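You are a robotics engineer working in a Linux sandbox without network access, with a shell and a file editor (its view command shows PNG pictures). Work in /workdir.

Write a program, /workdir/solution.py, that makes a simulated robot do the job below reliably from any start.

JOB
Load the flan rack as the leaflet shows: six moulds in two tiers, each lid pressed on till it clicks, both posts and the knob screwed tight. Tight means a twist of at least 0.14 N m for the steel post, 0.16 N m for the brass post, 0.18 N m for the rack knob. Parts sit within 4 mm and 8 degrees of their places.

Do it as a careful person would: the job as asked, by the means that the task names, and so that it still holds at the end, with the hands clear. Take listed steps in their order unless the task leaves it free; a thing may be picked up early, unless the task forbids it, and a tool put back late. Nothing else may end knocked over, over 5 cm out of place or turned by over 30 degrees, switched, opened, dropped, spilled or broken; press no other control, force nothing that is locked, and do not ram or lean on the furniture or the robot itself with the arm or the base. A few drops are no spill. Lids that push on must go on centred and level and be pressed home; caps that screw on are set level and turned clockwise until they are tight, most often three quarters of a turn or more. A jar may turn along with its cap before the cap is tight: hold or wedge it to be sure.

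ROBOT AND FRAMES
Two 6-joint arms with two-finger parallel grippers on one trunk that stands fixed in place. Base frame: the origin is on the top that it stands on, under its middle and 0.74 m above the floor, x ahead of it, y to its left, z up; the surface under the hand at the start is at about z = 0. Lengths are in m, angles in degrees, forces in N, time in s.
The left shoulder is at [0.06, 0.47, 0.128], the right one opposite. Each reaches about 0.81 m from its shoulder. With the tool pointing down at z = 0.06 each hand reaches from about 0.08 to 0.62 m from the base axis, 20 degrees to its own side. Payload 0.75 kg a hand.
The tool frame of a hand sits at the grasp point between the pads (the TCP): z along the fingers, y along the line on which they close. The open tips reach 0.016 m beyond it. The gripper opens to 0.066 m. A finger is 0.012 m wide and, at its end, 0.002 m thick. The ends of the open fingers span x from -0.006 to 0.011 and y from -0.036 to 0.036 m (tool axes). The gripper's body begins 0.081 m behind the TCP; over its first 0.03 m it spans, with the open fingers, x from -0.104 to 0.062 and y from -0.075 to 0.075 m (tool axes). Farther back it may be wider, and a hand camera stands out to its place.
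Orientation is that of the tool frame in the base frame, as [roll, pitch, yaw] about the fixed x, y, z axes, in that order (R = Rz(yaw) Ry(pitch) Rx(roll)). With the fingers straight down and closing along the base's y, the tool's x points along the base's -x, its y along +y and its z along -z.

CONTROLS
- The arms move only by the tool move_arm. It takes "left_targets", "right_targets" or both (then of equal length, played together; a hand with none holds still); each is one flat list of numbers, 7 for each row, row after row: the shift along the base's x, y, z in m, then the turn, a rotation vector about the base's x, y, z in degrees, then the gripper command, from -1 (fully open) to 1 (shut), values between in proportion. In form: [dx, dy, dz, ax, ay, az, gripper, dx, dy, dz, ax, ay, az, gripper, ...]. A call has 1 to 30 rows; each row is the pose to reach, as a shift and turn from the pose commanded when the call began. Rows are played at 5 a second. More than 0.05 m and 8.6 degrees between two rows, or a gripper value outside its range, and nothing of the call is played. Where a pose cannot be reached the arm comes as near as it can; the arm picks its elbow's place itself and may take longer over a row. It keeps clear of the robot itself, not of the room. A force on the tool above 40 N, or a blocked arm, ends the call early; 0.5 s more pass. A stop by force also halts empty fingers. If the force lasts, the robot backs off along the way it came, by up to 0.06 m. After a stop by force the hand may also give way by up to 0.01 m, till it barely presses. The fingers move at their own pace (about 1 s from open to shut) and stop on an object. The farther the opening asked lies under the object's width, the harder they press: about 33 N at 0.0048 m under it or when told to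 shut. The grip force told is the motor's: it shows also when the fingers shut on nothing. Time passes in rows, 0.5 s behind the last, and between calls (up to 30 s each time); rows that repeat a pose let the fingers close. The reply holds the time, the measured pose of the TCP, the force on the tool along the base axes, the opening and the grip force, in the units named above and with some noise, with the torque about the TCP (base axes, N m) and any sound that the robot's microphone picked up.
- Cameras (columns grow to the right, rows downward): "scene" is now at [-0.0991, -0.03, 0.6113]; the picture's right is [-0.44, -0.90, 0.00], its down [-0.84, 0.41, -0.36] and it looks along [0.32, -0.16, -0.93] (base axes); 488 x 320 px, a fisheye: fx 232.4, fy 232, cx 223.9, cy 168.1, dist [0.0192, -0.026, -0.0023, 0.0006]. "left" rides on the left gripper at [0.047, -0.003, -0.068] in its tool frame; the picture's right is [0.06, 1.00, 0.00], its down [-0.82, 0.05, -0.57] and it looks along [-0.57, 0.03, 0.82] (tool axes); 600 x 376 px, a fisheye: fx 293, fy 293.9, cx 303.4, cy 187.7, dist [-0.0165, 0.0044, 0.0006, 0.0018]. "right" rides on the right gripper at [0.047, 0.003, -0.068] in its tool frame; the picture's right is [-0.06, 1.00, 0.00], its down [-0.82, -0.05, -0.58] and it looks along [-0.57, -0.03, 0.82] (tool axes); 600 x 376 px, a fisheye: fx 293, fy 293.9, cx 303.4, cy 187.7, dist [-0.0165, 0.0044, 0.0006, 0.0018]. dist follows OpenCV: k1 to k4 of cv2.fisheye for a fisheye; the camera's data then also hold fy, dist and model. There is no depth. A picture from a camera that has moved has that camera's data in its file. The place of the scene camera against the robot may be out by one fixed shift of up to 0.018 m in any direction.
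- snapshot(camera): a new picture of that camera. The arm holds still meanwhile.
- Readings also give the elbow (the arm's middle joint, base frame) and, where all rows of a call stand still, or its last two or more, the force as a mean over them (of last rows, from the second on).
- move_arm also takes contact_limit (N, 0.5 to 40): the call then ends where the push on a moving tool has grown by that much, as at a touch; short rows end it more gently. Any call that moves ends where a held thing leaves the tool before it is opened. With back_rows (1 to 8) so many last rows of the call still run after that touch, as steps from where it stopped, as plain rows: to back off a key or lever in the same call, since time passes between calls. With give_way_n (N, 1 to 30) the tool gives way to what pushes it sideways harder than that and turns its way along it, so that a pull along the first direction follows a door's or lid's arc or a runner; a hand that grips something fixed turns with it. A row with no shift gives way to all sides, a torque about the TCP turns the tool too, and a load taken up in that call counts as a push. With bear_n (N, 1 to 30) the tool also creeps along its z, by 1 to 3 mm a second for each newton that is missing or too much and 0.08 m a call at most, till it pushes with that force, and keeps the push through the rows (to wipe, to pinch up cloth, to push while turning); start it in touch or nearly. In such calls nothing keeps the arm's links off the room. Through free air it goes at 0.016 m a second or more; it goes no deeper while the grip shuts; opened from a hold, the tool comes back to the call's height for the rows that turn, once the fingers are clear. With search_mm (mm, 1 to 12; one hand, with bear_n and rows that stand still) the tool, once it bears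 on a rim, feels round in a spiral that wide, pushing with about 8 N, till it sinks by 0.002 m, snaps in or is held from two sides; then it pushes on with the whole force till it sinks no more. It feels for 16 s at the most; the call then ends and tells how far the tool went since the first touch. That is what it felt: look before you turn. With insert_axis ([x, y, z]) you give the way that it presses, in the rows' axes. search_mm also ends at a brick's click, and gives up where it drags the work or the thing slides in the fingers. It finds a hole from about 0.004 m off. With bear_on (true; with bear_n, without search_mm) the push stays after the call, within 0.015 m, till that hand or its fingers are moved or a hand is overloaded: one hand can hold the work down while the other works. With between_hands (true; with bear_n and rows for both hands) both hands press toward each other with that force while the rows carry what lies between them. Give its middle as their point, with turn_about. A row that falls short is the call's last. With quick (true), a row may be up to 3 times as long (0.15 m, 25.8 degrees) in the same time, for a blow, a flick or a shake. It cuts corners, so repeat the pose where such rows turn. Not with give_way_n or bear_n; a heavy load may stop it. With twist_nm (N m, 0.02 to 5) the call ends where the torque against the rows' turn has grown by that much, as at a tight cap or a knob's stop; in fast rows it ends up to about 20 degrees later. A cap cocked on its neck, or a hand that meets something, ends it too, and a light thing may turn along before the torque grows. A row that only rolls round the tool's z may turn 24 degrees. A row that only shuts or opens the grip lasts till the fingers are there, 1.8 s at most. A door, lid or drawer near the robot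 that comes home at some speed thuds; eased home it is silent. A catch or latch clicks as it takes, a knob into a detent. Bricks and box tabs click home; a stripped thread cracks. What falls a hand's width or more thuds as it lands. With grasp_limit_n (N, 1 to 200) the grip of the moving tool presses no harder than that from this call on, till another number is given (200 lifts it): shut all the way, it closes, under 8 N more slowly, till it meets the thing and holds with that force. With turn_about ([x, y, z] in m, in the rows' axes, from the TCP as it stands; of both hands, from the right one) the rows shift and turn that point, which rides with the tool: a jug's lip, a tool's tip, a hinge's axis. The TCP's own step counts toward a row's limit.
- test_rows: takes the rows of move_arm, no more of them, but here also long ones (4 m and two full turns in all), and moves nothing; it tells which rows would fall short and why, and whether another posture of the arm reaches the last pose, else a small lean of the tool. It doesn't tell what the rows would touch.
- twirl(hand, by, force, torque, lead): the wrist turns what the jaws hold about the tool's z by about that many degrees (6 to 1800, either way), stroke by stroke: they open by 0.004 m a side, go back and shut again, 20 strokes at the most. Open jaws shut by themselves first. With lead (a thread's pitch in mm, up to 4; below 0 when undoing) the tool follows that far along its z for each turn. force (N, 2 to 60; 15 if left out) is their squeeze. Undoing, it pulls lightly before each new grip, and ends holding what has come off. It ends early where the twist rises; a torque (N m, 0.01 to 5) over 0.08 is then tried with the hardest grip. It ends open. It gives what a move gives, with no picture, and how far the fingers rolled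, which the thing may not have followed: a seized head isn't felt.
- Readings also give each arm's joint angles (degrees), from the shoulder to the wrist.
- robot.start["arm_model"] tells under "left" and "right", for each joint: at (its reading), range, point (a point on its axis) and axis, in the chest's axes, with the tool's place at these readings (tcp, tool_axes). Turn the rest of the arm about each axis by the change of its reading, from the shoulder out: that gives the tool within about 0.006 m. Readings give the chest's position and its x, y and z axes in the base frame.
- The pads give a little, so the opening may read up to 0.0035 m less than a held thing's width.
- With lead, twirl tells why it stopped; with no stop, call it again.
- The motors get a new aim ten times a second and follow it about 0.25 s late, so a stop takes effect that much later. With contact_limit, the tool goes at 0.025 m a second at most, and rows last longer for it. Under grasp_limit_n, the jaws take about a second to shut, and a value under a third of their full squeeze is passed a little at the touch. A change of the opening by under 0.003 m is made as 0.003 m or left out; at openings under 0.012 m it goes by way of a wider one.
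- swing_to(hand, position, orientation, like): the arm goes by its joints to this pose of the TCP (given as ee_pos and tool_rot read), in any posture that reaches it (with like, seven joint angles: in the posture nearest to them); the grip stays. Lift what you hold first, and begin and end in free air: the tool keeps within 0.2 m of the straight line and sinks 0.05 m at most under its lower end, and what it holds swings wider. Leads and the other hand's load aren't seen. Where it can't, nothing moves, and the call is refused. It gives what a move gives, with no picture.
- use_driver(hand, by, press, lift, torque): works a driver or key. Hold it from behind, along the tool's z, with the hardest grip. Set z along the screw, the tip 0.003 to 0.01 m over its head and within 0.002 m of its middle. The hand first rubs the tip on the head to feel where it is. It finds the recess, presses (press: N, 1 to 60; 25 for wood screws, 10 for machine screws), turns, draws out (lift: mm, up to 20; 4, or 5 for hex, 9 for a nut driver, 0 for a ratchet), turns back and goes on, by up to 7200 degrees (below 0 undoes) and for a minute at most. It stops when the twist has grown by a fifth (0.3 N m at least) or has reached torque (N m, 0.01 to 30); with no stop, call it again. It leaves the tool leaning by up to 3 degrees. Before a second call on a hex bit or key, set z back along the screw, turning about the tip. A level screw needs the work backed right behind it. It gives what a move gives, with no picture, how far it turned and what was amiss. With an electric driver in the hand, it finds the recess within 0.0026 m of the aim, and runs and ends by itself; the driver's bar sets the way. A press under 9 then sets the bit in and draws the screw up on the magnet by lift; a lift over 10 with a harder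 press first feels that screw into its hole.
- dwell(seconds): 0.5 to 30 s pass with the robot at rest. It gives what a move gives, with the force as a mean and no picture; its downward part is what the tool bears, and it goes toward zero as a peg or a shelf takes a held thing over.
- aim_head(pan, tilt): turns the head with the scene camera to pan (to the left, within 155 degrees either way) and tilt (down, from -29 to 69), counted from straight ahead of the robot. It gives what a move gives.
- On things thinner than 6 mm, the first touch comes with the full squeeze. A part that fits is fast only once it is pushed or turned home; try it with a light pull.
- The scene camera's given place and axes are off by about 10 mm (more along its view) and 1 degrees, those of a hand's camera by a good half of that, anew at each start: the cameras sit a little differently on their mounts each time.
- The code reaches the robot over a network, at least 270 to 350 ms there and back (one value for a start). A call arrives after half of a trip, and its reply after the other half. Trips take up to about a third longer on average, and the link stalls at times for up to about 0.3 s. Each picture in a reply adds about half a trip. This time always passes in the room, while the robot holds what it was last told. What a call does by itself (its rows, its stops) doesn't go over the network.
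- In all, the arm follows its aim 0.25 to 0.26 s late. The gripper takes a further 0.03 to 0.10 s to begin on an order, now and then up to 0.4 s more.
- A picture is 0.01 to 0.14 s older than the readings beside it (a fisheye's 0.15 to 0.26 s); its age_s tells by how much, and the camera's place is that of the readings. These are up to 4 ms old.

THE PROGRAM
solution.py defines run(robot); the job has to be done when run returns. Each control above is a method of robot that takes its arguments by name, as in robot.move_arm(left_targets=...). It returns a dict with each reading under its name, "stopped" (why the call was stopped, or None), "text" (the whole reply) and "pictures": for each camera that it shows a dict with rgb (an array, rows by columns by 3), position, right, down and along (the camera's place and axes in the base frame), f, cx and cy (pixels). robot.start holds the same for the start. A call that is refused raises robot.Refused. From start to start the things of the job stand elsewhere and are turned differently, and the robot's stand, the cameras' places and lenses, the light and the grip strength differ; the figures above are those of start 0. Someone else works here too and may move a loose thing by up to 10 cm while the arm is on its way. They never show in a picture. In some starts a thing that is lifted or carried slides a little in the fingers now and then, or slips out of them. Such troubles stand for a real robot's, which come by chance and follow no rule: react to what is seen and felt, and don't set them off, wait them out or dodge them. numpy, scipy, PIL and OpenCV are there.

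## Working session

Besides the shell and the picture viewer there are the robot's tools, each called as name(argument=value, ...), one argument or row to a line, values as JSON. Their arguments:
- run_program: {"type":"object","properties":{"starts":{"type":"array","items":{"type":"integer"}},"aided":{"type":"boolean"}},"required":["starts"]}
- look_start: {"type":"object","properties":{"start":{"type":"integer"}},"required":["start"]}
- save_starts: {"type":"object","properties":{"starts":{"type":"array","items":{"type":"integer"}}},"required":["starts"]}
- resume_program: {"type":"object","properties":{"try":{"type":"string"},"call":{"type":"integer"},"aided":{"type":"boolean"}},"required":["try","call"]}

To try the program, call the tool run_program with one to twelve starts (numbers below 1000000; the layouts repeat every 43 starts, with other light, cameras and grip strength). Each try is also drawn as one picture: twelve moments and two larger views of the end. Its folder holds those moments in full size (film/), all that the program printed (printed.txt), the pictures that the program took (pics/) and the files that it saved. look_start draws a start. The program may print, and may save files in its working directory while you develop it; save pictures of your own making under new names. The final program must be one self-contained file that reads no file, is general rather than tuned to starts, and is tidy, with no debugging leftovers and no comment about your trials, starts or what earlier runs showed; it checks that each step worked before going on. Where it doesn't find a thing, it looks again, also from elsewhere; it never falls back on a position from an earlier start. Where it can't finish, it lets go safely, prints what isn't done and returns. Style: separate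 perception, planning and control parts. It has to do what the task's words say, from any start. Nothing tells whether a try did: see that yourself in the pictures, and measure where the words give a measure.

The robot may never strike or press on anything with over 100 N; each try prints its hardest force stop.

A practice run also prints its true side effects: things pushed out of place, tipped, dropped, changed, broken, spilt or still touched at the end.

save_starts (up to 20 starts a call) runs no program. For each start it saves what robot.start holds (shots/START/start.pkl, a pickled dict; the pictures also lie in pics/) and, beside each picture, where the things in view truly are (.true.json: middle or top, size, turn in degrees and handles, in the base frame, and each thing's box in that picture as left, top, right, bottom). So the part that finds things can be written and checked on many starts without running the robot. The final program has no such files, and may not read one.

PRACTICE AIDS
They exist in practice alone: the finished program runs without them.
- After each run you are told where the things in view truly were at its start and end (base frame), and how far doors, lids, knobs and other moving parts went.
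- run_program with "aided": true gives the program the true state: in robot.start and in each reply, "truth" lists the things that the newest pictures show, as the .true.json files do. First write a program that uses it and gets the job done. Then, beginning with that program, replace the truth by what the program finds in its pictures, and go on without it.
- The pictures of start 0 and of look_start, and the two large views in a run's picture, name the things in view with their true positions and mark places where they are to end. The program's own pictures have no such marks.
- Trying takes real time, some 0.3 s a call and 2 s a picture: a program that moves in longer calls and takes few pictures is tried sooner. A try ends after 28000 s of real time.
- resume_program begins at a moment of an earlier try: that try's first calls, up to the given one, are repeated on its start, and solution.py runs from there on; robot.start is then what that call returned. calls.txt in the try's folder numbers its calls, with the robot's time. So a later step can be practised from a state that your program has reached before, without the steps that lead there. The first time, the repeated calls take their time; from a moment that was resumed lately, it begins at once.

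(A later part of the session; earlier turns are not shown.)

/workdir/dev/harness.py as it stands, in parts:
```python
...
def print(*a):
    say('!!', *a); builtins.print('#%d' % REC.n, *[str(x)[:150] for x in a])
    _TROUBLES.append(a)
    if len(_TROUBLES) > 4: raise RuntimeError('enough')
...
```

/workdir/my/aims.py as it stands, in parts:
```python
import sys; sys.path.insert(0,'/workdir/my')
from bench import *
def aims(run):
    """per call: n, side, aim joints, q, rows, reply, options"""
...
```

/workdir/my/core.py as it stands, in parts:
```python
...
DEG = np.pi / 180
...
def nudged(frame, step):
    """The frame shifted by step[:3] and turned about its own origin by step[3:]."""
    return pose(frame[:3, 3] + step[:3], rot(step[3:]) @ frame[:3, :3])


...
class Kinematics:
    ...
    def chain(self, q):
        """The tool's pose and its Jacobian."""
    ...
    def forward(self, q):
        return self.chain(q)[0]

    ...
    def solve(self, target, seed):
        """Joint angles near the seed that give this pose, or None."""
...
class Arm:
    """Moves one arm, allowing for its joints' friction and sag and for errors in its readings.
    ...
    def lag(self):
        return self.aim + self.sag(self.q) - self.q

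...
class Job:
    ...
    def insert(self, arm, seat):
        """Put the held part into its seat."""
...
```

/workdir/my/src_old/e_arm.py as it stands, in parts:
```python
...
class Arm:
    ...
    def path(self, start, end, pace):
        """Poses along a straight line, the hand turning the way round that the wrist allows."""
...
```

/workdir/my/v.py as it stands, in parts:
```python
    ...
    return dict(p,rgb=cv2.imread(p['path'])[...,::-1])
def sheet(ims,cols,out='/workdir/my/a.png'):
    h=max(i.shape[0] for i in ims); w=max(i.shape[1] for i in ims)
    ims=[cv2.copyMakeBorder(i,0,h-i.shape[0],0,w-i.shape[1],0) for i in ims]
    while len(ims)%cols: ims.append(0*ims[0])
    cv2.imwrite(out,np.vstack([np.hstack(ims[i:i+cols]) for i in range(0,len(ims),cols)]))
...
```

```bash
cd /workdir; python my/aims.py 013_start 16:417:426 16:471:486 3:1050:1060 3:1101:1110
```

```text
== 16:417:426
418 6 daim [-0.28 -1.58  4.52  0.41 -3.42] dq [-0.02 -0.43  3.42  0.33 -2.75] lag [-0.34 -1.53  0.55  0.20 -0.19]
419 2 daim [ 0.27  0.49 -0.50 -0.29 -0.24] dq [-0.01 -0.05  0.04 -0.02 -0.19] lag [-0.06 -0.99  0.01 -0.06 -0.24]
420 2 daim [-0.01 -0.05  0.04 -0.16  0.17] dq [-0.00  0.11 -0.24  0.00  0.13] lag [-0.07 -1.14  0.29 -0.22 -0.20]
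421 2 daim [-0.00  0.11 -0.24 -0.15  0.13] dq [-0.02  0.02 -0.17 -0.41  0.10] lag [-0.05 -1.05  0.22  0.03 -0.17]
422 2 daim [-0.02  0.02 -0.17  0.35  0.10] dq [ 0.01 -0.14 -0.01  0.06  0.24] lag [-0.08 -0.90  0.07  0.33 -0.31]
423 2 daim [ 0.01 -0.14 -0.01  0.23 -0.22] dq [ 0.03  0.07 -0.11  0.22 -0.69] lag [-0.10 -1.10  0.17  0.33  0.16]
424 2 daim [ 0.03  0.07 -0.11 -0.15  0.56] dq [-0.04 -0.16  0.22  0.02  0.85] lag [-0.03 -0.88 -0.16  0.16 -0.13]
425 7 daim [-0.04  2.13  0.23  0.02  0.12] dq [ 0.01  0.40  0.35  0.05 -0.35] lag [-0.08  0.85 -0.28  0.14  0.34]
426 2 daim [ 0.01 -2.65  0.34  0.05 -0.35] dq [-0.01 -0.52  0.29  0.06 -0.07] lag [-0.06 -1.28 -0.23  0.12  0.06]
== 16:471:486
472 7 daim [-0.27 -2.11  5.89  0.74 -3.87] dq [ 0.06 -1.60  6.44  0.53 -4.21] lag [-0.07 -1.60  0.53  0.29 -0.04]
473 2 daim [ 0.06 -0.14 -0.50 -0.45 -0.56] dq [-0.02 -0.40 -0.05 -0.21 -0.63] lag [ 0.01 -1.33  0.08  0.05  0.04]
474 7 daim [-0.02  1.84 -0.04  0.15  0.09] dq [ 0.04  0.03  0.12 -0.07 -0.04] lag [-0.05  0.47 -0.08  0.28  0.17]
475 3 daim [ 0.04 -1.21  0.11 -0.07 -0.04] dq [ 0.01 -0.03  0.29 -0.00 -0.26] lag [-0.02 -0.71 -0.26  0.21  0.39]
476 6 daim [ 0.01  1.00  0.30 -0.00 -0.26] dq [-0.02  0.15 -0.13  0.07  0.47] lag [ 0.02  0.14  0.17  0.13 -0.34]
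477 2 daim [-0.02 -1.11 -0.14  0.07  0.47] dq [ 0.00 -0.00  0.03 -0.00 -0.02] lag [-0.01 -0.97  0.00  0.20  0.15]
478 2 daim [ 0.00 -0.77  0.02 -0.88 -0.82] dq [-0.00 -0.12 -0.38 -0.66  0.08] lag [-0.01 -1.61  0.41 -0.01 -0.75]
479 2 daim [-0.00 -0.12 -0.38  0.15 -0.40] dq [-0.03 -0.26 -0.22  0.07 -0.63] lag [ 0.02 -1.47  0.25  0.07 -0.52]
480 2 daim [-0.03 -0.26 -0.22  0.07  0.51] dq [ 0.03  0.06 -0.37  0.02  0.51] lag [-0.03 -1.79  0.40  0.12 -0.52]
481 2 daim [ 0.03  0.06 -0.37 -0.27  0.29] dq [ 0.01 -0.07 -0.70 -0.04  0.47] lag [-0.02 -1.66  0.73 -0.11 -0.70]
482 2 daim [ 0.01 -0.07 -0.50 -0.13  0.54] dq [-0.01 -0.20 -0.08 -0.33  0.02] lag [ 0.01 -1.53  0.31  0.08 -0.18]
483 2 daim [-0.01 -0.20 -0.08  0.34  0.28] dq [-0.03 -0.19  0.02  0.08 -0.04] lag [ 0.02 -1.54  0.21  0.34  0.14]
484 12 daim [-0.03  3.46  0.03 -0.15 -0.17] dq [ 0.07  1.66 -0.04  0.20  0.18] lag [-0.08  0.27  0.28 -0.01 -0.21]
485 2 daim [ 0.07 -1.14 -0.05  0.20  0.18] dq [-0.03 -0.03  0.55  0.12 -0.44] lag [ 0.02 -0.84 -0.32  0.07  0.41]
486 2 daim [-0.03 -0.88  0.56  1.27  0.64] dq [ 0.01 -0.20  0.16  1.03  1.12] lag [-0.02 -1.54  0.07  0.31 -0.08]
== 3:1050:1060
1051 2 daim [-0.19  0.43 -0.28 -0.91 -0.07] dq [ 0.11 -0.04 -0.35 -0.66  0.08] lag [-0.06  0.05  0.07 -0.20 -0.31]
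1052 2 daim [ 0.11 -0.04 -0.35 -0.38 -0.23] dq [ 0.00 -0.01 -0.51 -0.27 -0.24] lag [ 0.05  0.03  0.23 -0.32 -0.30]
1053 2 daim [ 0.00 -0.01 -0.50  0.15  0.68] dq [ 0.01 -0.02 -0.01 -0.29  0.13] lag [ 0.04  0.04 -0.25  0.12  0.25]
1054 2 daim [ 0.01 -0.02 -0.01  0.14  0.22] dq [-0.01  0.06 -0.15  0.23  0.12] lag [ 0.06 -0.04 -0.11  0.03  0.35]
1055 2 daim [-0.01  0.06 -0.15 -0.06  0.22] dq [ 0.03 -0.05 -0.43 -0.00  0.79] lag [ 0.02  0.06  0.16 -0.02 -0.23]
1056 2 daim [ 0.03 -0.05 -0.43 -0.00 -0.30] dq [-0.01  0.08 -1.17  0.05  0.01] lag [ 0.06 -0.06  0.90 -0.08 -0.54]
1057 1 daim [-0.01  0.08 -0.50  0.05  0.17] dq [-0.01  0.08 -0.57 -0.01  0.50] lag [ 0.06 -0.06  0.97 -0.02 -0.87]
1058 3 daim [ 0.00  0.00 -0.00  0.00  0.00] dq [ 0.01 -0.07  0.11 -0.03 -0.13] lag [ 0.05  0.01  0.87  0.01 -0.74]
1059 3 daim [-0.00 -0.00  0.00  0.00 -0.00] dq [ 0.01  0.03 -0.06 -0.00  0.02] lag [ 0.04 -0.02  0.93  0.01 -0.76]
1060 3 daim [-0.00 -0.00  0.00  0.00 -0.00] dq [ 0.01  0.03 -0.06 -0.00  0.02] lag [ 0.03 -0.05  0.98  0.01 -0.79]
== 3:1101:1110
1102 2 daim [-0.24  0.55 -0.65 -0.44 -0.17] dq [-0.01  0.16 -0.60 -0.23  0.10] lag [-0.00 -0.08  0.10 -0.27 -0.32]
1103 2 daim [-0.01  0.16 -0.50 -0.21 -0.26] dq [-0.00 -0.18 -0.85 -0.30 -0.14] lag [-0.01  0.26  0.45 -0.17 -0.45]
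1104 2 daim [-0.00 -0.18 -0.50  0.06  0.75] dq [ 0.00  0.06 -0.09 -0.03  0.25] lag [-0.02  0.02  0.05 -0.09  0.06]
1105 2 daim [ 0.00  0.06 -0.09 -0.03  0.24] dq [-0.01  0.13 -0.30  0.00  0.48] lag [ 0.00 -0.06  0.25 -0.12 -0.18]
1106 2 daim [-0.01  0.13 -0.30  0.31  0.07] dq [ 0.00 -0.11 -0.57 -0.00  0.36] lag [-0.02  0.18  0.53  0.20 -0.48]
1107 2 daim [ 0.00 -0.11 -0.50  0.16  0.17] dq [-0.02  0.00 -0.36  0.26  0.17] lag [ 0.01  0.07  0.39  0.10 -0.47]
1108 1 daim [-0.02  0.00 -0.36 -0.05  0.17] dq [ 0.01  0.13 -0.24 -0.00 -0.20] lag [-0.03 -0.05  0.27  0.05 -0.10]
1109 3 daim [ 0.00  0.00 -0.00  0.00  0.00] dq [-0.28 -0.19 -0.09 -0.13 -0.10] lag [ 0.26  0.14  0.36  0.18 -0.00]
1110 3 daim [ 0.00  0.00  0.00  0.00  0.00] dq [ 0.00  0.00  0.00  0.00  0.00] lag [ 0.26  0.14  0.36  0.18 -0.00]
```

```bash
cd /workdir; cat > my/cog.py <<'E'
import sys; sys.path.insert(0,'/workdir/my')
from aims import *
np.set_printoptions(precision=2,suppress=True,linewidth=200,sign=' ',floatmode='fixed')
import matplotlib; matplotlib.use('Agg'); import matplotlib.pyplot as plt
fig,ax=plt.subplots(4,5,figsize=(17,9))
for i,run in enumerate(sys.argv[1:]):
    A=[x for x in aims(run) if x['side']=='right']; R=[[] for _ in range(5)]
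    for p,x in zip(A,A[1:]):
        if x['aim'] is None or p['aim'] is None or x['rows'] is None or len(x['rows'])<5: continue
        if x['rows'][-1,6]>.9 and x['rows'][-1,2]<0: continue
        k=x['kin']; T=k.forward(p['aim']); before=k.solve(nudged(T,np.r_[x['rows'][-4,:3],x['rows'][-4,3:6]*DEG]),x['aim'])
        if before is None: continue
        d=x['aim']-before; lag=x['aim']-k.chain(x['q'])[1][2]*Arm.SAG-x['q']
        for j in range(5):
            if abs(d[j])>.3*DEG and abs(x['q'][j]-p['q'][j])>1.5*DEG: R[j].append((x['q'][j]/DEG,np.sign(d[j]),lag[j]/DEG,-k.chain(x['q'])[1][2][j]))
    for j in range(5):
        q,s,l,g=np.array(R[j]).T; X=np.c_[s,1+0*s,g]; c=np.linalg.lstsq(X,l,rcond=None)[0]; r=l-X@c
        F=np.linspace(1,400,4000); gain=[]
        for f in F:
            Y=np.c_[np.sin(f*q*DEG),np.cos(f*q*DEG)]; gain.append(1-np.var(r-Y@np.linalg.lstsq(Y,r,rcond=None)[0])/np.var(r))
        print(run,'j',j+1,len(q),'fric,bias,sag',c,'sd %.2f'%r.std(),'best f %.1f explains %.2f'%(F[np.argmax(gain)],max(gain)))
        ax[2*i,j].plot(F,gain,lw=.6); ax[2*i+1,j].scatter(q,l,c=s,s=9,cmap='coolwarm')
plt.tight_layout(); plt.savefig('/workdir/my/a.png',dpi=85)
E
python my/cog.py 013_start3 013_start16
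```

```text
Traceback (most recent call last):
  File "/workdir/my/cog.py", line 4, in <module>
    import matplotlib; matplotlib.use('Agg'); import matplotlib.pyplot as plt
    ^^^^^^^^^^^^^^^^^
ModuleNotFoundError: No module named 'matplotlib'
```

```bash
cd /workdir; sed -i '/matplotlib/d; /plt\./d; /ax\[2/d' my/cog.py; python my/cog.py 013_start3 013_start16 011_start3
```

```text
013_start3 j 1 32 fric,bias,sag [ 0.34 -0.03  0.00] sd 0.19 best f 167.5 explains 0.41
013_start3 j 2 73 fric,bias,sag [ 0.47  0.22 -0.02] sd 0.29 best f 3.1 explains 0.19
013_start3 j 3 84 fric,bias,sag [ 0.50 -0.62  2.03] sd 0.42 best f 86.3 explains 0.11Traceback (most recent call last):
  File "/workdir/my/cog.py", line 15, in <module>
    q,s,l,g=np.array(R[j]).T; X=np.c_[s,1+0*s,g]; c=np.linalg.lstsq(X,l,rcond=None)[0]; r=l-X@c
    ^^^^^^^
ValueError: not enough values to unpack (expected 4, got 0)
```

```bash
cd /workdir && wc -l src/*.py dev/harness.py && cat src/f_arm.py
```

```text
   168 src/a_geometry.py
   156 src/b_picture.py
   294 src/c_parts.py
   340 src/d_search.py
   192 src/e_plan.py
   239 src/f_arm.py
   539 src/g_job.py
   169 dev/harness.py
  2097 total


# ======================================================================================
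# Control: one arm
# ======================================================================================
class Arm:
    """Moves one arm, allowing for its joints' friction and sag and for errors in its readings.

    q is what the joints read and aim what their motors were told. A joint comes to rest short
    of its aim by its friction, its sag and a remainder, the bias, which is learnt on the way.
    hold is the pose of the held thing in the tool's frame; shunned lists grasps that have failed.
    """

    FRICTION = np.array([0.27, 0.66, 0.5, 0.15, 0.17, 0.4]) * DEG
    SAG = np.array([0, 2.3, 2.1, 0, 0, 0]) * DEG
    ROLL_RANGE = 162 * DEG
    SNUG = 0.07

    def __init__(self, robot, side):
        self.robot, self.side = robot, side
        self.kin = Kinematics(robot.start['arm_model'][side], np.array(robot.start['chest position']))
        self.offsets, self.grip = np.zeros(6), -1.0
        self.held = self.hold = None
        self.sounds, self.idle_twists, self.shunned = [], [], []
        self.read(robot.start)
        self.mount = inverse(self.tool) @ Picture(robot.start['pictures'][side]).pose
        self.guess_aim()

    def read(self, reply):
        def value(name):
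            return np.array(reply[self.side + '_' + name], float)
        seed = value('joint angles')[Kinematics.JOINTS] * DEG
        turn = Rotation.from_euler('xyz', value('tool_rot'), degrees=True).as_matrix()
        exact = self.kin.solve(pose(value('ee_pos'), turn), seed)
        self.q = seed if exact is None or np.abs(exact - seed).max() > 0.3 * DEG else exact
        self.gap, self.squeeze = float(value('finger_gap')), float(value('grip_force'))
        self.twist = -value('wrist_torque') @ turn[:, 2]
        if reply.get('heard'):
            self.sounds.append(str(reply['heard']))

    @property
    def tool(self):
        return self.kin.forward(self.q + self.offsets)

    def points(self):
        """Points on the hand and on what it holds, in the tool's frame."""
        hand = hand_points(max(self.gap, FULL_GAP * (1 - self.grip) / 2))
        return np.vstack([hand, load_points(self.held.kind, self.hold)]) if self.held else hand

    def pin(self, picture):
        """Give one of this arm's pictures its camera's pose by the present calibration."""
        tool = self.kin.forward(picture.joints + self.offsets)
        picture.pose = tool @ self.mount
        hide_fingers(picture, tool, picture.gap)
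        return picture

    def look(self):
        data = self.robot.snapshot(camera=self.side)['pictures'][self.side]
        return self.pin(Picture(data, self.side, self.q, self.gap))

    def sag(self, q):
        return -self.kin.chain(q)[1][2] * self.SAG

    def lag(self):
        return self.aim + self.sag(self.q) - self.q

    def guess_aim(self):
        """After a call that moved the motors' aim by itself, take it to lie where the arm rests."""
        self.aim, self.bias, self.aim_known = self.q - self.sag(self.q), np.zeros(6), False

    def relax(self):
        """Aim the motors at where the arm is, so that it presses on nothing."""
        aim = self.q - self.sag(self.q)
        if self.aim_known:
            return self.play([aim + self.bias])
        target = self.kin.forward(aim)
        angles = Rotation.from_matrix(target[:3, :3]).as_euler('xyz', degrees=True)
        try:
            self.read(self.robot.swing_to(hand=self.side, position=target[:3, 3].tolist(),
                                          orientation=angles.tolist(), like=np.insert(aim / DEG, 2, 0).tolist()))
        except self.robot.Refused:
            return
        self.aim, self.bias, self.aim_known = aim, np.zeros(6), True

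    def send(self, steps, aim, **options):
        """Play rows of shifts and turns that end at this aim."""
        rows = np.array([[*step[:3], *step[3:] / DEG, self.grip] for step in steps])
        try:
            reply = self.robot.move_arm(**{self.side + '_targets': rows.ravel().tolist()}, **options)
        except self.robot.Refused as refusal:
            raise Trouble('a move of the %s arm was refused: %s' % (self.side, refusal))
        self.read(reply)
        self.aim = aim
        if reply['stopped'] or 'bear_n' in options or 'out of reach' in reply['text']:
            self.guess_aim()
        if reply['stopped'] and 'bear_n' not in options:
            raise Trouble('the %s arm was stopped: %s' % (self.side, reply['stopped']))

    def play(self, aims, **options):
        start = self.kin.forward(self.aim)
        self.send([step_between(start, self.kin.forward(aim)) for aim in aims], aims[-1], **options)

    def posture(self, tool, seed):
        """The joint readings, near the seed, that give this pose."""
        q = self.kin.solve(tool, seed + self.offsets)
        if q is None or q[2] < 0.6 * self.kin.STRAIGHTEST or np.any(
                (q - self.offsets < self.kin.low + 5 * DEG) | (q - self.offsets > self.kin.high - 5 * DEG)):
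            raise Trouble('the %s arm cannot reach there' % self.side)
        return q - self.offsets

    def track(self, postures):
        """Lead each joint through the postures, its aim running ahead by what friction takes."""
        lead, last, aims = np.zeros(6), self.q, []
        for q in postures:
            moves = np.abs(q - last) > 0.02 * DEG
            lead = np.where(moves, np.sign(q - last) * self.FRICTION, lead)
            last = np.where(moves, q, last)
            aims.append(last - self.sag(last) + self.bias + lead)
        self.play(aims)

    def bound_bias(self):
        """The bias, as far as it agrees with where the free arm has come to rest."""
        return np.clip(self.bias, self.lag() - self.FRICTION, self.lag() + self.FRICTION)

    def follow(self, tools, touching=False):
        """Go through poses that are one row apart. Only a way through free air tells the bias."""
        postures = [self.q]
        for tool in tools:
            postures.append(self.posture(tool, postures[-1]))
        for first in range(1, len(postures), 29):
            start, stretch = self.q, postures[first:first + 29]
            self.track(stretch + stretch[-1:])
            if not touching:
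                last_step = stretch[-1] - ([start] * 4 + stretch)[-4]
                sure = (np.abs(last_step) > 0.25 * DEG) & (np.abs(self.q - start) > 0.15 * DEG)
                self.bias = np.where(sure, self.lag() - np.sign(last_step) * self.FRICTION, self.bound_bias())

    def move(self, target, pace=30 * MM, touching=False):
        self.follow(between(self.kin, self.tool, target, pace)[1:], touching)

    def slopes(self, point):
        """How a point that rides with the tool moves with each joint."""
        tool, jacobian = self.kin.chain(self.q + self.offsets)
        return jacobian[:3] + np.cross(jacobian[3:].T, tool[:3, :3] @ point).T

    def settle(self, target, point=TIP, way=UP, tolerance=0.5 * MM):
        """Bring a point of the tool onto the line that leads this way to its place in the target pose.

        Only the wrist bends for it, since the large joints go by jerks of some millimetres.
        """
        for _ in range(6):
            slopes = self.slopes(point)[:, 3:5]
            turns = np.linalg.solve(np.c_[slopes, way], apply(target, point) - apply(self.tool, point))[:2]
            turns *= np.abs(turns) * np.linalg.norm(slopes, axis=0) > tolerance
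            if not turns.any():
                break
            self.track([self.q + np.r_[0, 0, 0, np.clip(turns, -DEG, DEG), 0]] * 2)
            self.bias = self.bound_bias()

    def centre(self, target):
        """Bring the fingers, which are near this pose, closely to it."""
        miss = step_between(self.tool, target)
        if np.linalg.norm(miss[:3]) > 3.5 * MM or np.linalg.norm(miss[3:5]) > DEG:
            self.move(target, 5 * MM)
        self.settle(target)

    def dip_way(self, point):
        """How a point of the tool moves in a dip, for each unit of height."""
        return self.slopes(point)[:, 1] / self.slopes(point)[2, 1]

    def dip(self, point, rise):
        """Raise or lower a point of the tool by the shoulder alone. The other joints stick, so it keeps its line."""
        turn, count = np.eye(6)[1] * rise / self.slopes(point)[2, 1], int(abs(rise) / (3 * MM)) + 1
        self.track([self.q + turn * min(k + 1, count) / count for k in range(count + 1)])

    def before_dip(self, target, point, rise):
        """The pose from which a dip by rise leads to the target."""
        q = self.posture(target, self.q) + self.offsets
        return self.kin.forward(q + np.eye(6)[1] * rise / self.slopes(point)[2, 1])

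    def press(self, force, rows, **options):
        """Bear straight down for so many rows."""
        self.play([self.aim] * rows, bear_n=force, insert_axis=[0, 0, -1], **options)

    def roll_left(self, way):
        """How far the wrist can still roll clockwise (way 1) or back (way -1), seen from above."""
        return self.ROLL_RANGE - way * self.kin.spin * self.aim[5]

    def roll(self, angle):
        count = max(int(np.ceil(abs(angle) / (20 * DEG))), 1)
        axis = self.kin.forward(self.aim)[:3, 2]
        self.send([np.r_[0, 0, 0, axis * angle * k / count] for k in range(1, count + 1)],
                  self.aim + np.eye(6)[5] * self.kin.spin * angle)

    def wind(self, goal, stride):
        """Roll clockwise by strides, and in small steps once it goes hard, till the twist has reached the goal.

        It also ends where the fingers slip or the wrist runs out. Gives the twist that the
        thing has borne, over and above the wrist's own friction; 0 if it still runs free.
        """
        twists = []
        while len(twists) < 9 and not (len(twists) > 2 and np.mean(twists[-3:]) > goal):
            step = min(stride if not twists else 4 * DEG if twists[-1] < goal else DEG, self.roll_left(1))
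            if step < 0.9 * DEG:
                break
            self.roll(step)
            twist = self.twist - np.mean(self.idle_twists)
            twists = twists + [twist] if twist > self.SNUG else []
            if not twists:
                self.idle_twists.append(self.twist)
        return np.mean(twists[-3:]) if len(twists) > 2 else 0.0

    def clicked(self):
        return any('snap' in sound or 'click' in sound for sound in self.sounds)

    def aim_fingers(self, gap):
        """The fingers go to this gap in the course of the next move."""
        self.grip = 1 - 2 * gap / FULL_GAP

    def open(self, gap):
        self.relax()
        self.aim_fingers(gap)
        self.held = None
        for _ in range(3):
            self.play([self.aim] * 2)
            if self.gap > gap - 4 * MM:
                return
        raise Trouble('the %s hand does not open' % self.side)

    def shut(self, squeeze):
        self.relax()
        self.aim_fingers(0)
        for _ in range(3):
            self.play([self.aim] * 3, grasp_limit_n=squeeze)
            if self.squeeze > 0.6 * min(squeeze, 30):
                return

    def grips(self, kind):
        return self.grip > 0.99 and kind.width - 5 * MM < self.gap < kind.width + 4 * MM
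```

```bash
cd /workdir && sed -n 1,420p src/g_job.py
```

```text
# ======================================================================================
# The job
# ======================================================================================
TIER = [MOULD] * 3 + [LID] * 3
LEAFLET = TIER + [STEEL, SHELF, BRASS] + TIER + [COVER, KNOB]
ATTEMPTS = 6
SURE = 0.35
TWIST_MARGIN = 0.035
THREAD_PLAY = 14 * MM


class Job:
    """Knows where the rack and the loose parts are, and works through the leaflet."""

    def __init__(self, robot):
        self.arms = [Arm(robot, 'left'), Arm(robot, 'right')]
        self.rack = self.ground = self.slack = None
        self.loose, self.doubts, self.fixed, self.surveys = [], [], TRUNK, 0

    # ---------------------------------------------------------------- getting about
    def obstacles(self, without=None):
        things = self.loose + (self.rack.parts if self.rack else [])
        held = [arm.held for arm in self.arms]
        return np.vstack([self.fixed, part_obstacles(t for t in things if t is not without and t not in held)])

    def park(self, arm):
        goal = park_pose(arm.kin)
        if np.linalg.norm(step_between(arm.tool, goal)[:3]) > 30 * MM:
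            arm.follow(route(arm.kin, arm.tool, goal, arm.points(), self.obstacles()))

    def travel(self, arm, goal, avoiding=()):
        for other in self.arms:
            if other is not arm:
                self.park(other)
        arm.follow(route(arm.kin, arm.tool, goal, arm.points(), np.vstack([self.obstacles(), *avoiding])))

    # ---------------------------------------------------------------- finding things
    def overview(self):
        pictures = []
        for arm in self.arms:
            arm.aim_fingers(FULL_GAP)
            for tool in overview_poses(arm.kin, self.surveys):
                self.travel(arm, tool)
                pictures.append(arm.look())
        self.surveys += 1
        return pictures

    def pinned(self, pictures):
        return [arm.pin(picture) for arm in self.arms for picture in pictures if picture.camera == arm.side]

    def circle_plate(self, arm, kind, place):
        """Sightings of a plate from several sides."""
        sightings = []
        for tool in calibration_poses(arm.kin, place):
            if arm.kin.stretch(tool) < arm.kin.longest:
                self.travel(arm, tool)
                picture = arm.look()
                fit = sight_plate(picture, kind, place)
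                if fit.support > 0.5:
                    sightings.append((picture.joints, inverse(fit.pose) @ picture.pose))
        if len(sightings) < 4:
            raise Trouble('the %s does not show well enough' % kind.name)
        return sightings

    def prepare(self):
        """Calibrate the arms, one on the base and one on the shelf, and take stock of the table."""
        pictures = self.overview()
        for arm in self.arms:
            own = [picture for picture in pictures if picture.camera == arm.side]
            arm.mount = finger_mount(own, arm.kin, arm.offsets)
        places = find_plates(self.pinned(pictures))
        arms = sorted(self.arms, key=lambda arm: flat_distance(arm.kin.shoulder, places[0])
                      - flat_distance(arm.kin.shoulder, places[1]))
        plates = [Thing(kind, upright(place)) for kind, place in zip((BASE, SHELF), places)]
        sightings = [self.circle_plate(arm, plate.kind, plate.position) for arm, plate in zip(arms, plates)]
        mounts = [arm.mount for arm in arms]
        for _ in range(2):
            ground = Ground(self.pinned(pictures), plates)
            for arm, plate, seen, mount in zip(arms, plates, sightings, mounts):
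                arm.offsets, arm.mount, plate.pose = solve_calibration(
                    arm.kin, mount, seen, ground.level(plate.position, PLATE_RADIUS))
        base = plates[0]
        second = best_sighting([picture for picture in self.pinned(pictures) if picture.camera == arms[1].side],
                               base.position, partial(sight_plate, kind=BASE, near=base.position))
        if second.support < 0.5:
            raise Trouble('the %s hand does not see the base' % arms[1].side)
        turns = shoulder_errors([arm.kin.shoulder for arm in arms], [base.pose, second.pose])
        for arm, turn in zip(arms, turns):
            arm.offsets[0] += turn * arm.kin.swing
        base.pose = upright(arms[0].kin.shoulder, turns[0]) @ pose(-arms[0].kin.shoulder) @ base.pose
        self.rack = Rack(base)
        self.note_stock(self.pinned(pictures))

    def astray(self):
        """The parts that lie on the rack, but not in their places."""
        return [thing for thing in self.loose if self.rack.bears(thing)]

    def note_stock(self, pictures):
        self.ground, found = take_stock(pictures, self.rack.parts + self.astray())
        self.loose, self.fixed = self.astray() + found, ground_obstacles(self.ground)

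    def survey(self):
        """Look over the whole table again."""
        pictures = self.overview()
        fit = best_sighting(pictures, self.rack.base.position,
                            partial(search_rack, rack=self.rack, blockers=solids_of(self.astray())))
        if not self.astray():
            if fit.support < SURE:
                raise Trouble('the rack is not in view')
            self.rack.move_to(fit.pose)
        self.note_stock(pictures)

    def others(self, thing):
        return solids_of(other for other in self.loose + self.rack.parts if other is not thing)

    def refind(self, arm, thing, within):
        """Update the place of a loose thing from a new picture."""
        picture, guess = arm.look(), thing.pose
        place = likeliest_place(picture, thing.kind, thing.position, within) if within else None
        if place is not None:
            guess = upright(place, yaw_of(guess))
        fit = sight(picture, thing.kind, guess, self.others(thing), (8 if self.rack.bears(thing) else 0.4) * DEG)
        if fit.support < SURE:
            self.loose.remove(thing)
            raise Trouble('the %s is not where it was seen' % thing.kind.name)
        thing.pose = upright(fit.pose[:3, 3], yaw_of(fit.pose))

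    def see_rack(self, picture, blockers=()):
        """The base's pose as this picture shows it."""
        fit = sight_rack(picture, self.rack, [*blockers, *solids_of(
            thing for thing in self.loose if all(thing is not arm.held for arm in self.arms))])
        if fit.support < SURE:
            raise Trouble('the rack is not where it was seen')
        return fit.pose

    def see_hold(self, arm, picture):
        """Note how the held thing sits in the fingers now; tells whether that shows."""
        fit = sight_held(picture, arm.held.kind, arm.tool, arm.hold)
        if not arm.grips(arm.held.kind):
            raise Trouble('the %s has left the hand' % arm.held.kind.name)
        if fit.support > SURE:
            arm.hold = inverse(arm.tool) @ fit.pose
        return fit.support > SURE

    def preview(self, move, seat):
        """Look at the seat with the empty hand, turned as it will be when it brings the part."""
        arm, kind = move.arm, move.thing.kind
        arm.aim_fingers(FULL_GAP)
        tool = raised(turned(self.rack.base.pose @ seat, move.turn) @ move.grasp, kind.entry)
        self.hover(arm, tool, lift_needed(tool[None], hand_points(FULL_GAP), self.obstacles(), 4 * MM)[0])
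        picture = arm.look()
        self.rack.move_to(self.see_rack(picture))
        if kind is LID:
            mould = self.rack.open_mould()
            fit = locate(picture, MOULD.edges, mould.pose, sigmas(2 * MM, 0.3 * MM, 0.1 * DEG), self.others(mould),
                         (8, 4, 3, 2, 2))
            if fit.support < SURE:
                raise Trouble('the mould that is to get its lid does not show')
            mould.pose = fit.pose

    # ---------------------------------------------------------------- choosing
    def best_move(self, things, target, into_seat):
        return cheapest(plan_move(arm, thing, target, self.obstacles(thing), into_seat)
                        for thing in things for arm in self.arms)

    def choose(self, kind, target):
        """The next move for a part of this kind: to its seat, or to a spot on the table.

        A part that is astray goes home first; one that the wrong hand reaches goes to a spot for the other.
        """
        for thing in self.astray():
            move = self.best_move([thing], thing.home, False)
            if move is None:
                raise Trouble('neither hand can take the %s off the rack' % thing.kind.name)
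            return move, thing.home
        things = [thing for thing in self.loose if thing.kind is kind]
        things = [thing for thing in things if thing.staged] or things
        if not things:
            raise Trouble('no %s is in view' % kind.name)
        direct = self.best_move(things, target, True)
        if direct and (things[0].staged or tilt_of(-direct.grasp) < 9 * DEG):
            return direct, None
        spots = free_spots(self.ground, self.loose + self.rack.parts, kind, [arm.kin.shoulder for arm in self.arms])
        second = self.best_move([Thing(kind, upright(spot)) for spot in spots], target, True)
        first = second and self.best_move(things, second.thing.pose, False)
        if first and (not direct or first.cost + second.cost + STAGING_COST < direct.cost):
            return first, second.thing.pose
        if not direct:
            raise Trouble('neither hand can bring the %s to its place' % kind.name)
        return direct, None

    # ---------------------------------------------------------------- taking and putting
    def grasp(self, arm, thing, grasp):
        """From over the thing, bring the fingers round it and shut them."""
        kind, tool = thing.kind, thing.pose @ grasp
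        arm.shunned.append(tool)
        arm.move(raised(tool, kind.clear - 5 * MM), 10 * MM)
        arm.settle(tool, tolerance=1.5 * MM)
        arm.move(tool, 10 * MM)
        arm.centre(tool)
        if np.linalg.norm(step_between(arm.tool, tool)[:3]) > 5 * MM:
            raise Trouble('the fingers do not get round the %s' % kind.name)
        arm.hold = inverse(arm.tool) @ thing.pose
        arm.hold[1, 3] -= apply(arm.hold, kind.tips * UP)[1]
        arm.shut(kind.squeeze)
        if not arm.grips(kind):
            raise Trouble('the fingers have not got the %s' % kind.name)
        arm.shunned.pop()

    def take(self, move, target, into_seat):
        """Look at the thing from near by and pick it up; gives the move as it then stands."""
        arm, thing, kind = move.arm, move.thing, move.thing.kind
        arm.aim_fingers(FULL_GAP)
        anywhere_near = part_obstacles([thing]) + [0, 0, 0.1, 0, 0]
        self.travel(arm, viewpoint(arm.kin, thing, thing.pose @ move.grasp, self.obstacles()), [anywhere_near])
        self.refind(arm, thing, 30 * MM)
        move = plan_move(arm, thing, target, self.obstacles(thing), into_seat)
        if move is None:
            raise Trouble('the %s is out of reach' % kind.name)
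        arm.aim_fingers(kind.opening)
        self.travel(arm, raised(thing.pose @ move.grasp, kind.clear))
        self.refind(arm, thing, 0)
        self.grasp(arm, thing, move.grasp)
        arm.held, thing.home = thing, thing.pose if into_seat else turned(target, move.turn)
        arm.move(raised(arm.tool, 28 * MM if self.rack.bears(thing) else 22 * MM), 10 * MM)
        return move

    def hover(self, arm, tool, height):
        """Go over a pose of the tool, by some way more than the height if the arm reaches there."""
        poses = [raised(tool, height + extra) for extra in (HOVER, 10 * MM, 6 * MM)]
        self.travel(arm, next((p for p in poses if arm.kin.stretch(p) < arm.kin.longest - MM), poses[-1]))

    def release(self, arm, thing):
        """Open the fingers and raise them straight up till they are clear of the thing."""
        arm.open(thing.kind.opening)
        rise = thing.position[2] + thing.kind.height + 8 * MM - apply(arm.tool, TIP)[2]
        if rise > 0:
            arm.move(raised(arm.tool, rise), 10 * MM)

    def lay_down(self, arm):
        """Put the held thing on the table, at its home."""
        thing = arm.held
        self.hover(arm, thing.home @ inverse(arm.hold), 8 * MM)
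        self.see_hold(arm, arm.look())
        tool = thing.home @ inverse(arm.hold)
        arm.move(raised(tool, 5 * MM), 6 * MM)
        arm.move(raised(tool, -3 * MM), 2 * MM, touching=True)
        thing.pose = thing.home
        self.release(arm, thing)

    def enter(self, arm, kind, tool, reach):
        """Dip the part in the fingers into the mouth of its seat; tells whether it has gone in.

        Where it lands on the rim, it is lifted and tried again, first in the same spot, then around it.
        """
        foot, drop = arm.hold[:3, 3], min(kind.entry - kind.rest, 6 * MM)
        mouth = raised(tool, kind.entry)

        def height():
            return apply(arm.tool, foot)[2] - apply(mouth, foot)[2]

        arm.move(arm.before_dip(mouth, foot, 5 * MM), 6 * MM)
        rim = -np.inf
        for shift in [np.zeros(3)] * 2 + list(reach * heading(np.array([0, 180, 120, 300, 60, 240]) * DEG)):
            arm.settle(pose(shift) @ mouth, foot, arm.dip_way(foot))
            arm.dip(foot, -7 * MM - height())
            rim = max(rim, height())
            if kind is LID or height() < max(-0.5 * drop, rim - 0.7 * drop):
                return True
            arm.dip(foot, 5 * MM - height())
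        return False

    def sink(self, arm, kind, tool):
        """Lower the part, which has entered its seat, all the way."""
        def height():
            return step_between(tool, arm.tool)[2]

        if kind.period:
            arm.move(raised(tool, -2 * MM), 2.5 * MM, touching=True)
            arm.press(6, 8)
        elif kind is LID:
            arm.press(14, 8)
            if height() > 3.5 * MM and not arm.clicked():
                arm.press(8, 3, search_mm=4)
        elif height() > kind.rest + 0.5 * MM:
            arm.dip(arm.hold[:3, 3], kind.rest - 2 * MM - height())
        if not -6 * MM < height() < kind.rest + 3.5 * MM:
            raise Trouble('the %s does not go into its seat' % kind.name)

    def line_up(self, arm, seat):
        """Bring the held part over its seat and take a last look; gives the tool's pose that seats it."""
        kind = arm.held.kind
        self.hover(arm, self.rack.base.pose @ seat @ inverse(arm.hold), kind.entry)
        picture = arm.look()
        if not self.see_hold(arm, picture):
            raise Trouble('the %s does not sit right in the hand' % kind.name)
        if not kind.period:
            base = self.see_rack(picture, Thing(kind, arm.tool @ arm.hold).solids())
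            if kind is not LID:
                self.rack.move_to(base)
            elif flat_distance(base[:3, 3], self.rack.base.position) > 5 * MM:
                raise Trouble('the rack has moved')
        return self.rack.base.pose @ seat @ inverse(arm.hold)

    def on_stud(self, arm, seat):
        """Whether a picture, too, shows the part in the fingers down on its stud."""
        kind, picture = arm.held.kind, arm.look()
        if not self.see_hold(arm, picture):
            return False
        self.rack.move_to(self.see_rack(picture, Thing(kind, arm.tool @ arm.hold).solids()))
        off = (inverse(self.rack.base.pose @ seat) @ arm.tool @ arm.hold)[:3, 3]
        return np.hypot(*off[:2]) < 3 * MM and off[2] < kind.entry - 1.2 * MM

    def insert(self, arm, seat):
        """Put the held part into its seat."""
        thing, kind = arm.held, arm.held.kind
        for reach in (1.4 * MM, 2.2 * MM, 3 * MM):
            tool = self.line_up(arm, seat)
            arm.sounds.clear()
            if self.enter(arm, kind, tool, reach):
                self.sink(arm, kind, tool)
                if not kind.twist or self.on_stud(arm, seat):
                    thing.pose = self.rack.base.pose @ seat
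                    return
                arm.move(raised(arm.tool, kind.entry), 5 * MM)
        raise Trouble('the %s does not find its way in' % kind.name)

    def press_home(self, arm):
        """Let go of the lid, so that it lies level, and press beside its knob till it clicks."""
        arm.open(LID.width + 6 * MM)
        for force in (15, 21, 27, 31):
            if not arm.clicked():
                arm.press(force, 8)
        if not arm.clicked():
            raise Trouble('the lid does not click')

    def sits_right(self, arm, thing, seat):
        """Look at a part that has been put in its seat, note where it is, and tell whether that will do."""
        kind = thing.kind
        arm.aim_fingers(FULL_GAP)
        self.travel(arm, viewpoint(arm.kin, thing, arm.tool, self.obstacles()))
        picture = arm.look()
        if not kind.period:
            self.rack.move_to(self.see_rack(picture))
        place = self.rack.base.pose @ seat
        fit = sight(picture, kind, place, self.others(thing), (0.4 if kind is MOULD else 3) * DEG)
        if fit.support < SURE:
            raise Trouble('the %s does not show in its place' % kind.name)
        off = inverse(place) @ fit.pose
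        thing.pose = upright(fit.pose[:3, 3], yaw_of(fit.pose))
        return (np.hypot(*off[:2, 3]) < (6 if kind.period else 3) * MM and abs(off[2, 3]) < 4 * MM
                and tilt_of(off) < 5 * DEG and abs(yaw_of(off)) < 2.5 * DEG)

    def reseat(self, move, seat):
        """Take a part that sits askew, lift it a little and set it down in its place."""
        arm, thing, kind = move.arm, move.thing, move.thing.kind
        lift = (4 if kind.period else 11) * MM
        arm.aim_fingers(kind.opening)
        self.travel(arm, raised(thing.pose @ move.grasp, kind.clear))
        self.grasp(arm, thing, move.grasp)
        arm.move(raised(arm.tool, lift), 5 * MM)
        tool = self.rack.base.pose @ seat @ inverse(arm.hold)
        if kind.period:
            arm.move(raised(tool, lift), 5 * MM)
        elif not self.enter(arm, kind, tool, 2 * MM):
            arm.held = thing
            raise Trouble('the %s does not find its way in' % kind.name)
        self.sink(arm, kind, tool)
        self.release(arm, thing)

    def inspect(self, move, seat):
        """Make sure that the part sits in its seat, setting it right if need be."""
        thing = move.thing
        for _ in range(2):
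            if self.sits_right(move.arm, thing, seat):
                break
            self.reseat(move, seat)
        else:
            if not self.sits_right(move.arm, thing, seat):
                raise Trouble('the %s does not sit in its place' % thing.kind.name)
        place = self.rack.base.pose @ seat
        thing.pose = turned(place, yaw_of(inverse(place) @ thing.pose))

    def add(self, kind):
        """Put the next part on the rack, or bring it a stage nearer."""
        seat = self.rack.seat(kind)
        move, spot = self.choose(kind, self.rack.base.pose @ seat)
        arm, thing = move.arm, move.thing
        if spot is not None:
            if thing.staged and not self.rack.bears(thing):
                raise Trouble('the %s cannot be brought on from where it was put' % kind.name)
            thing.staged = not self.rack.bears(thing)
            self.take(move, spot, False)
            return self.lay_down(arm)
        self.preview(move, seat)
        seat = self.rack.seat(kind) if kind is LID else seat
        move = self.take(move, self.rack.base.pose @ seat, True)
        seat = turned(seat, move.turn)
        self.insert(arm, seat)
        if kind.twist:
            self.start_thread(arm, thing)
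            self.slack = arm
        elif kind is LID:
            self.press_home(arm)
            self.release(arm, thing)
            try:
                self.inspect(move, seat)
            except Trouble as trouble:
                self.doubts.append('a lid has clicked, but %s' % trouble)
                self.clear_hands()
                thing.pose = self.rack.base.pose @ seat
        else:
            self.release(arm, thing)
            self.inspect(move, seat)
        self.loose.remove(thing)
        self.rack.parts.append(thing)

    # ---------------------------------------------------------------- screwing
```

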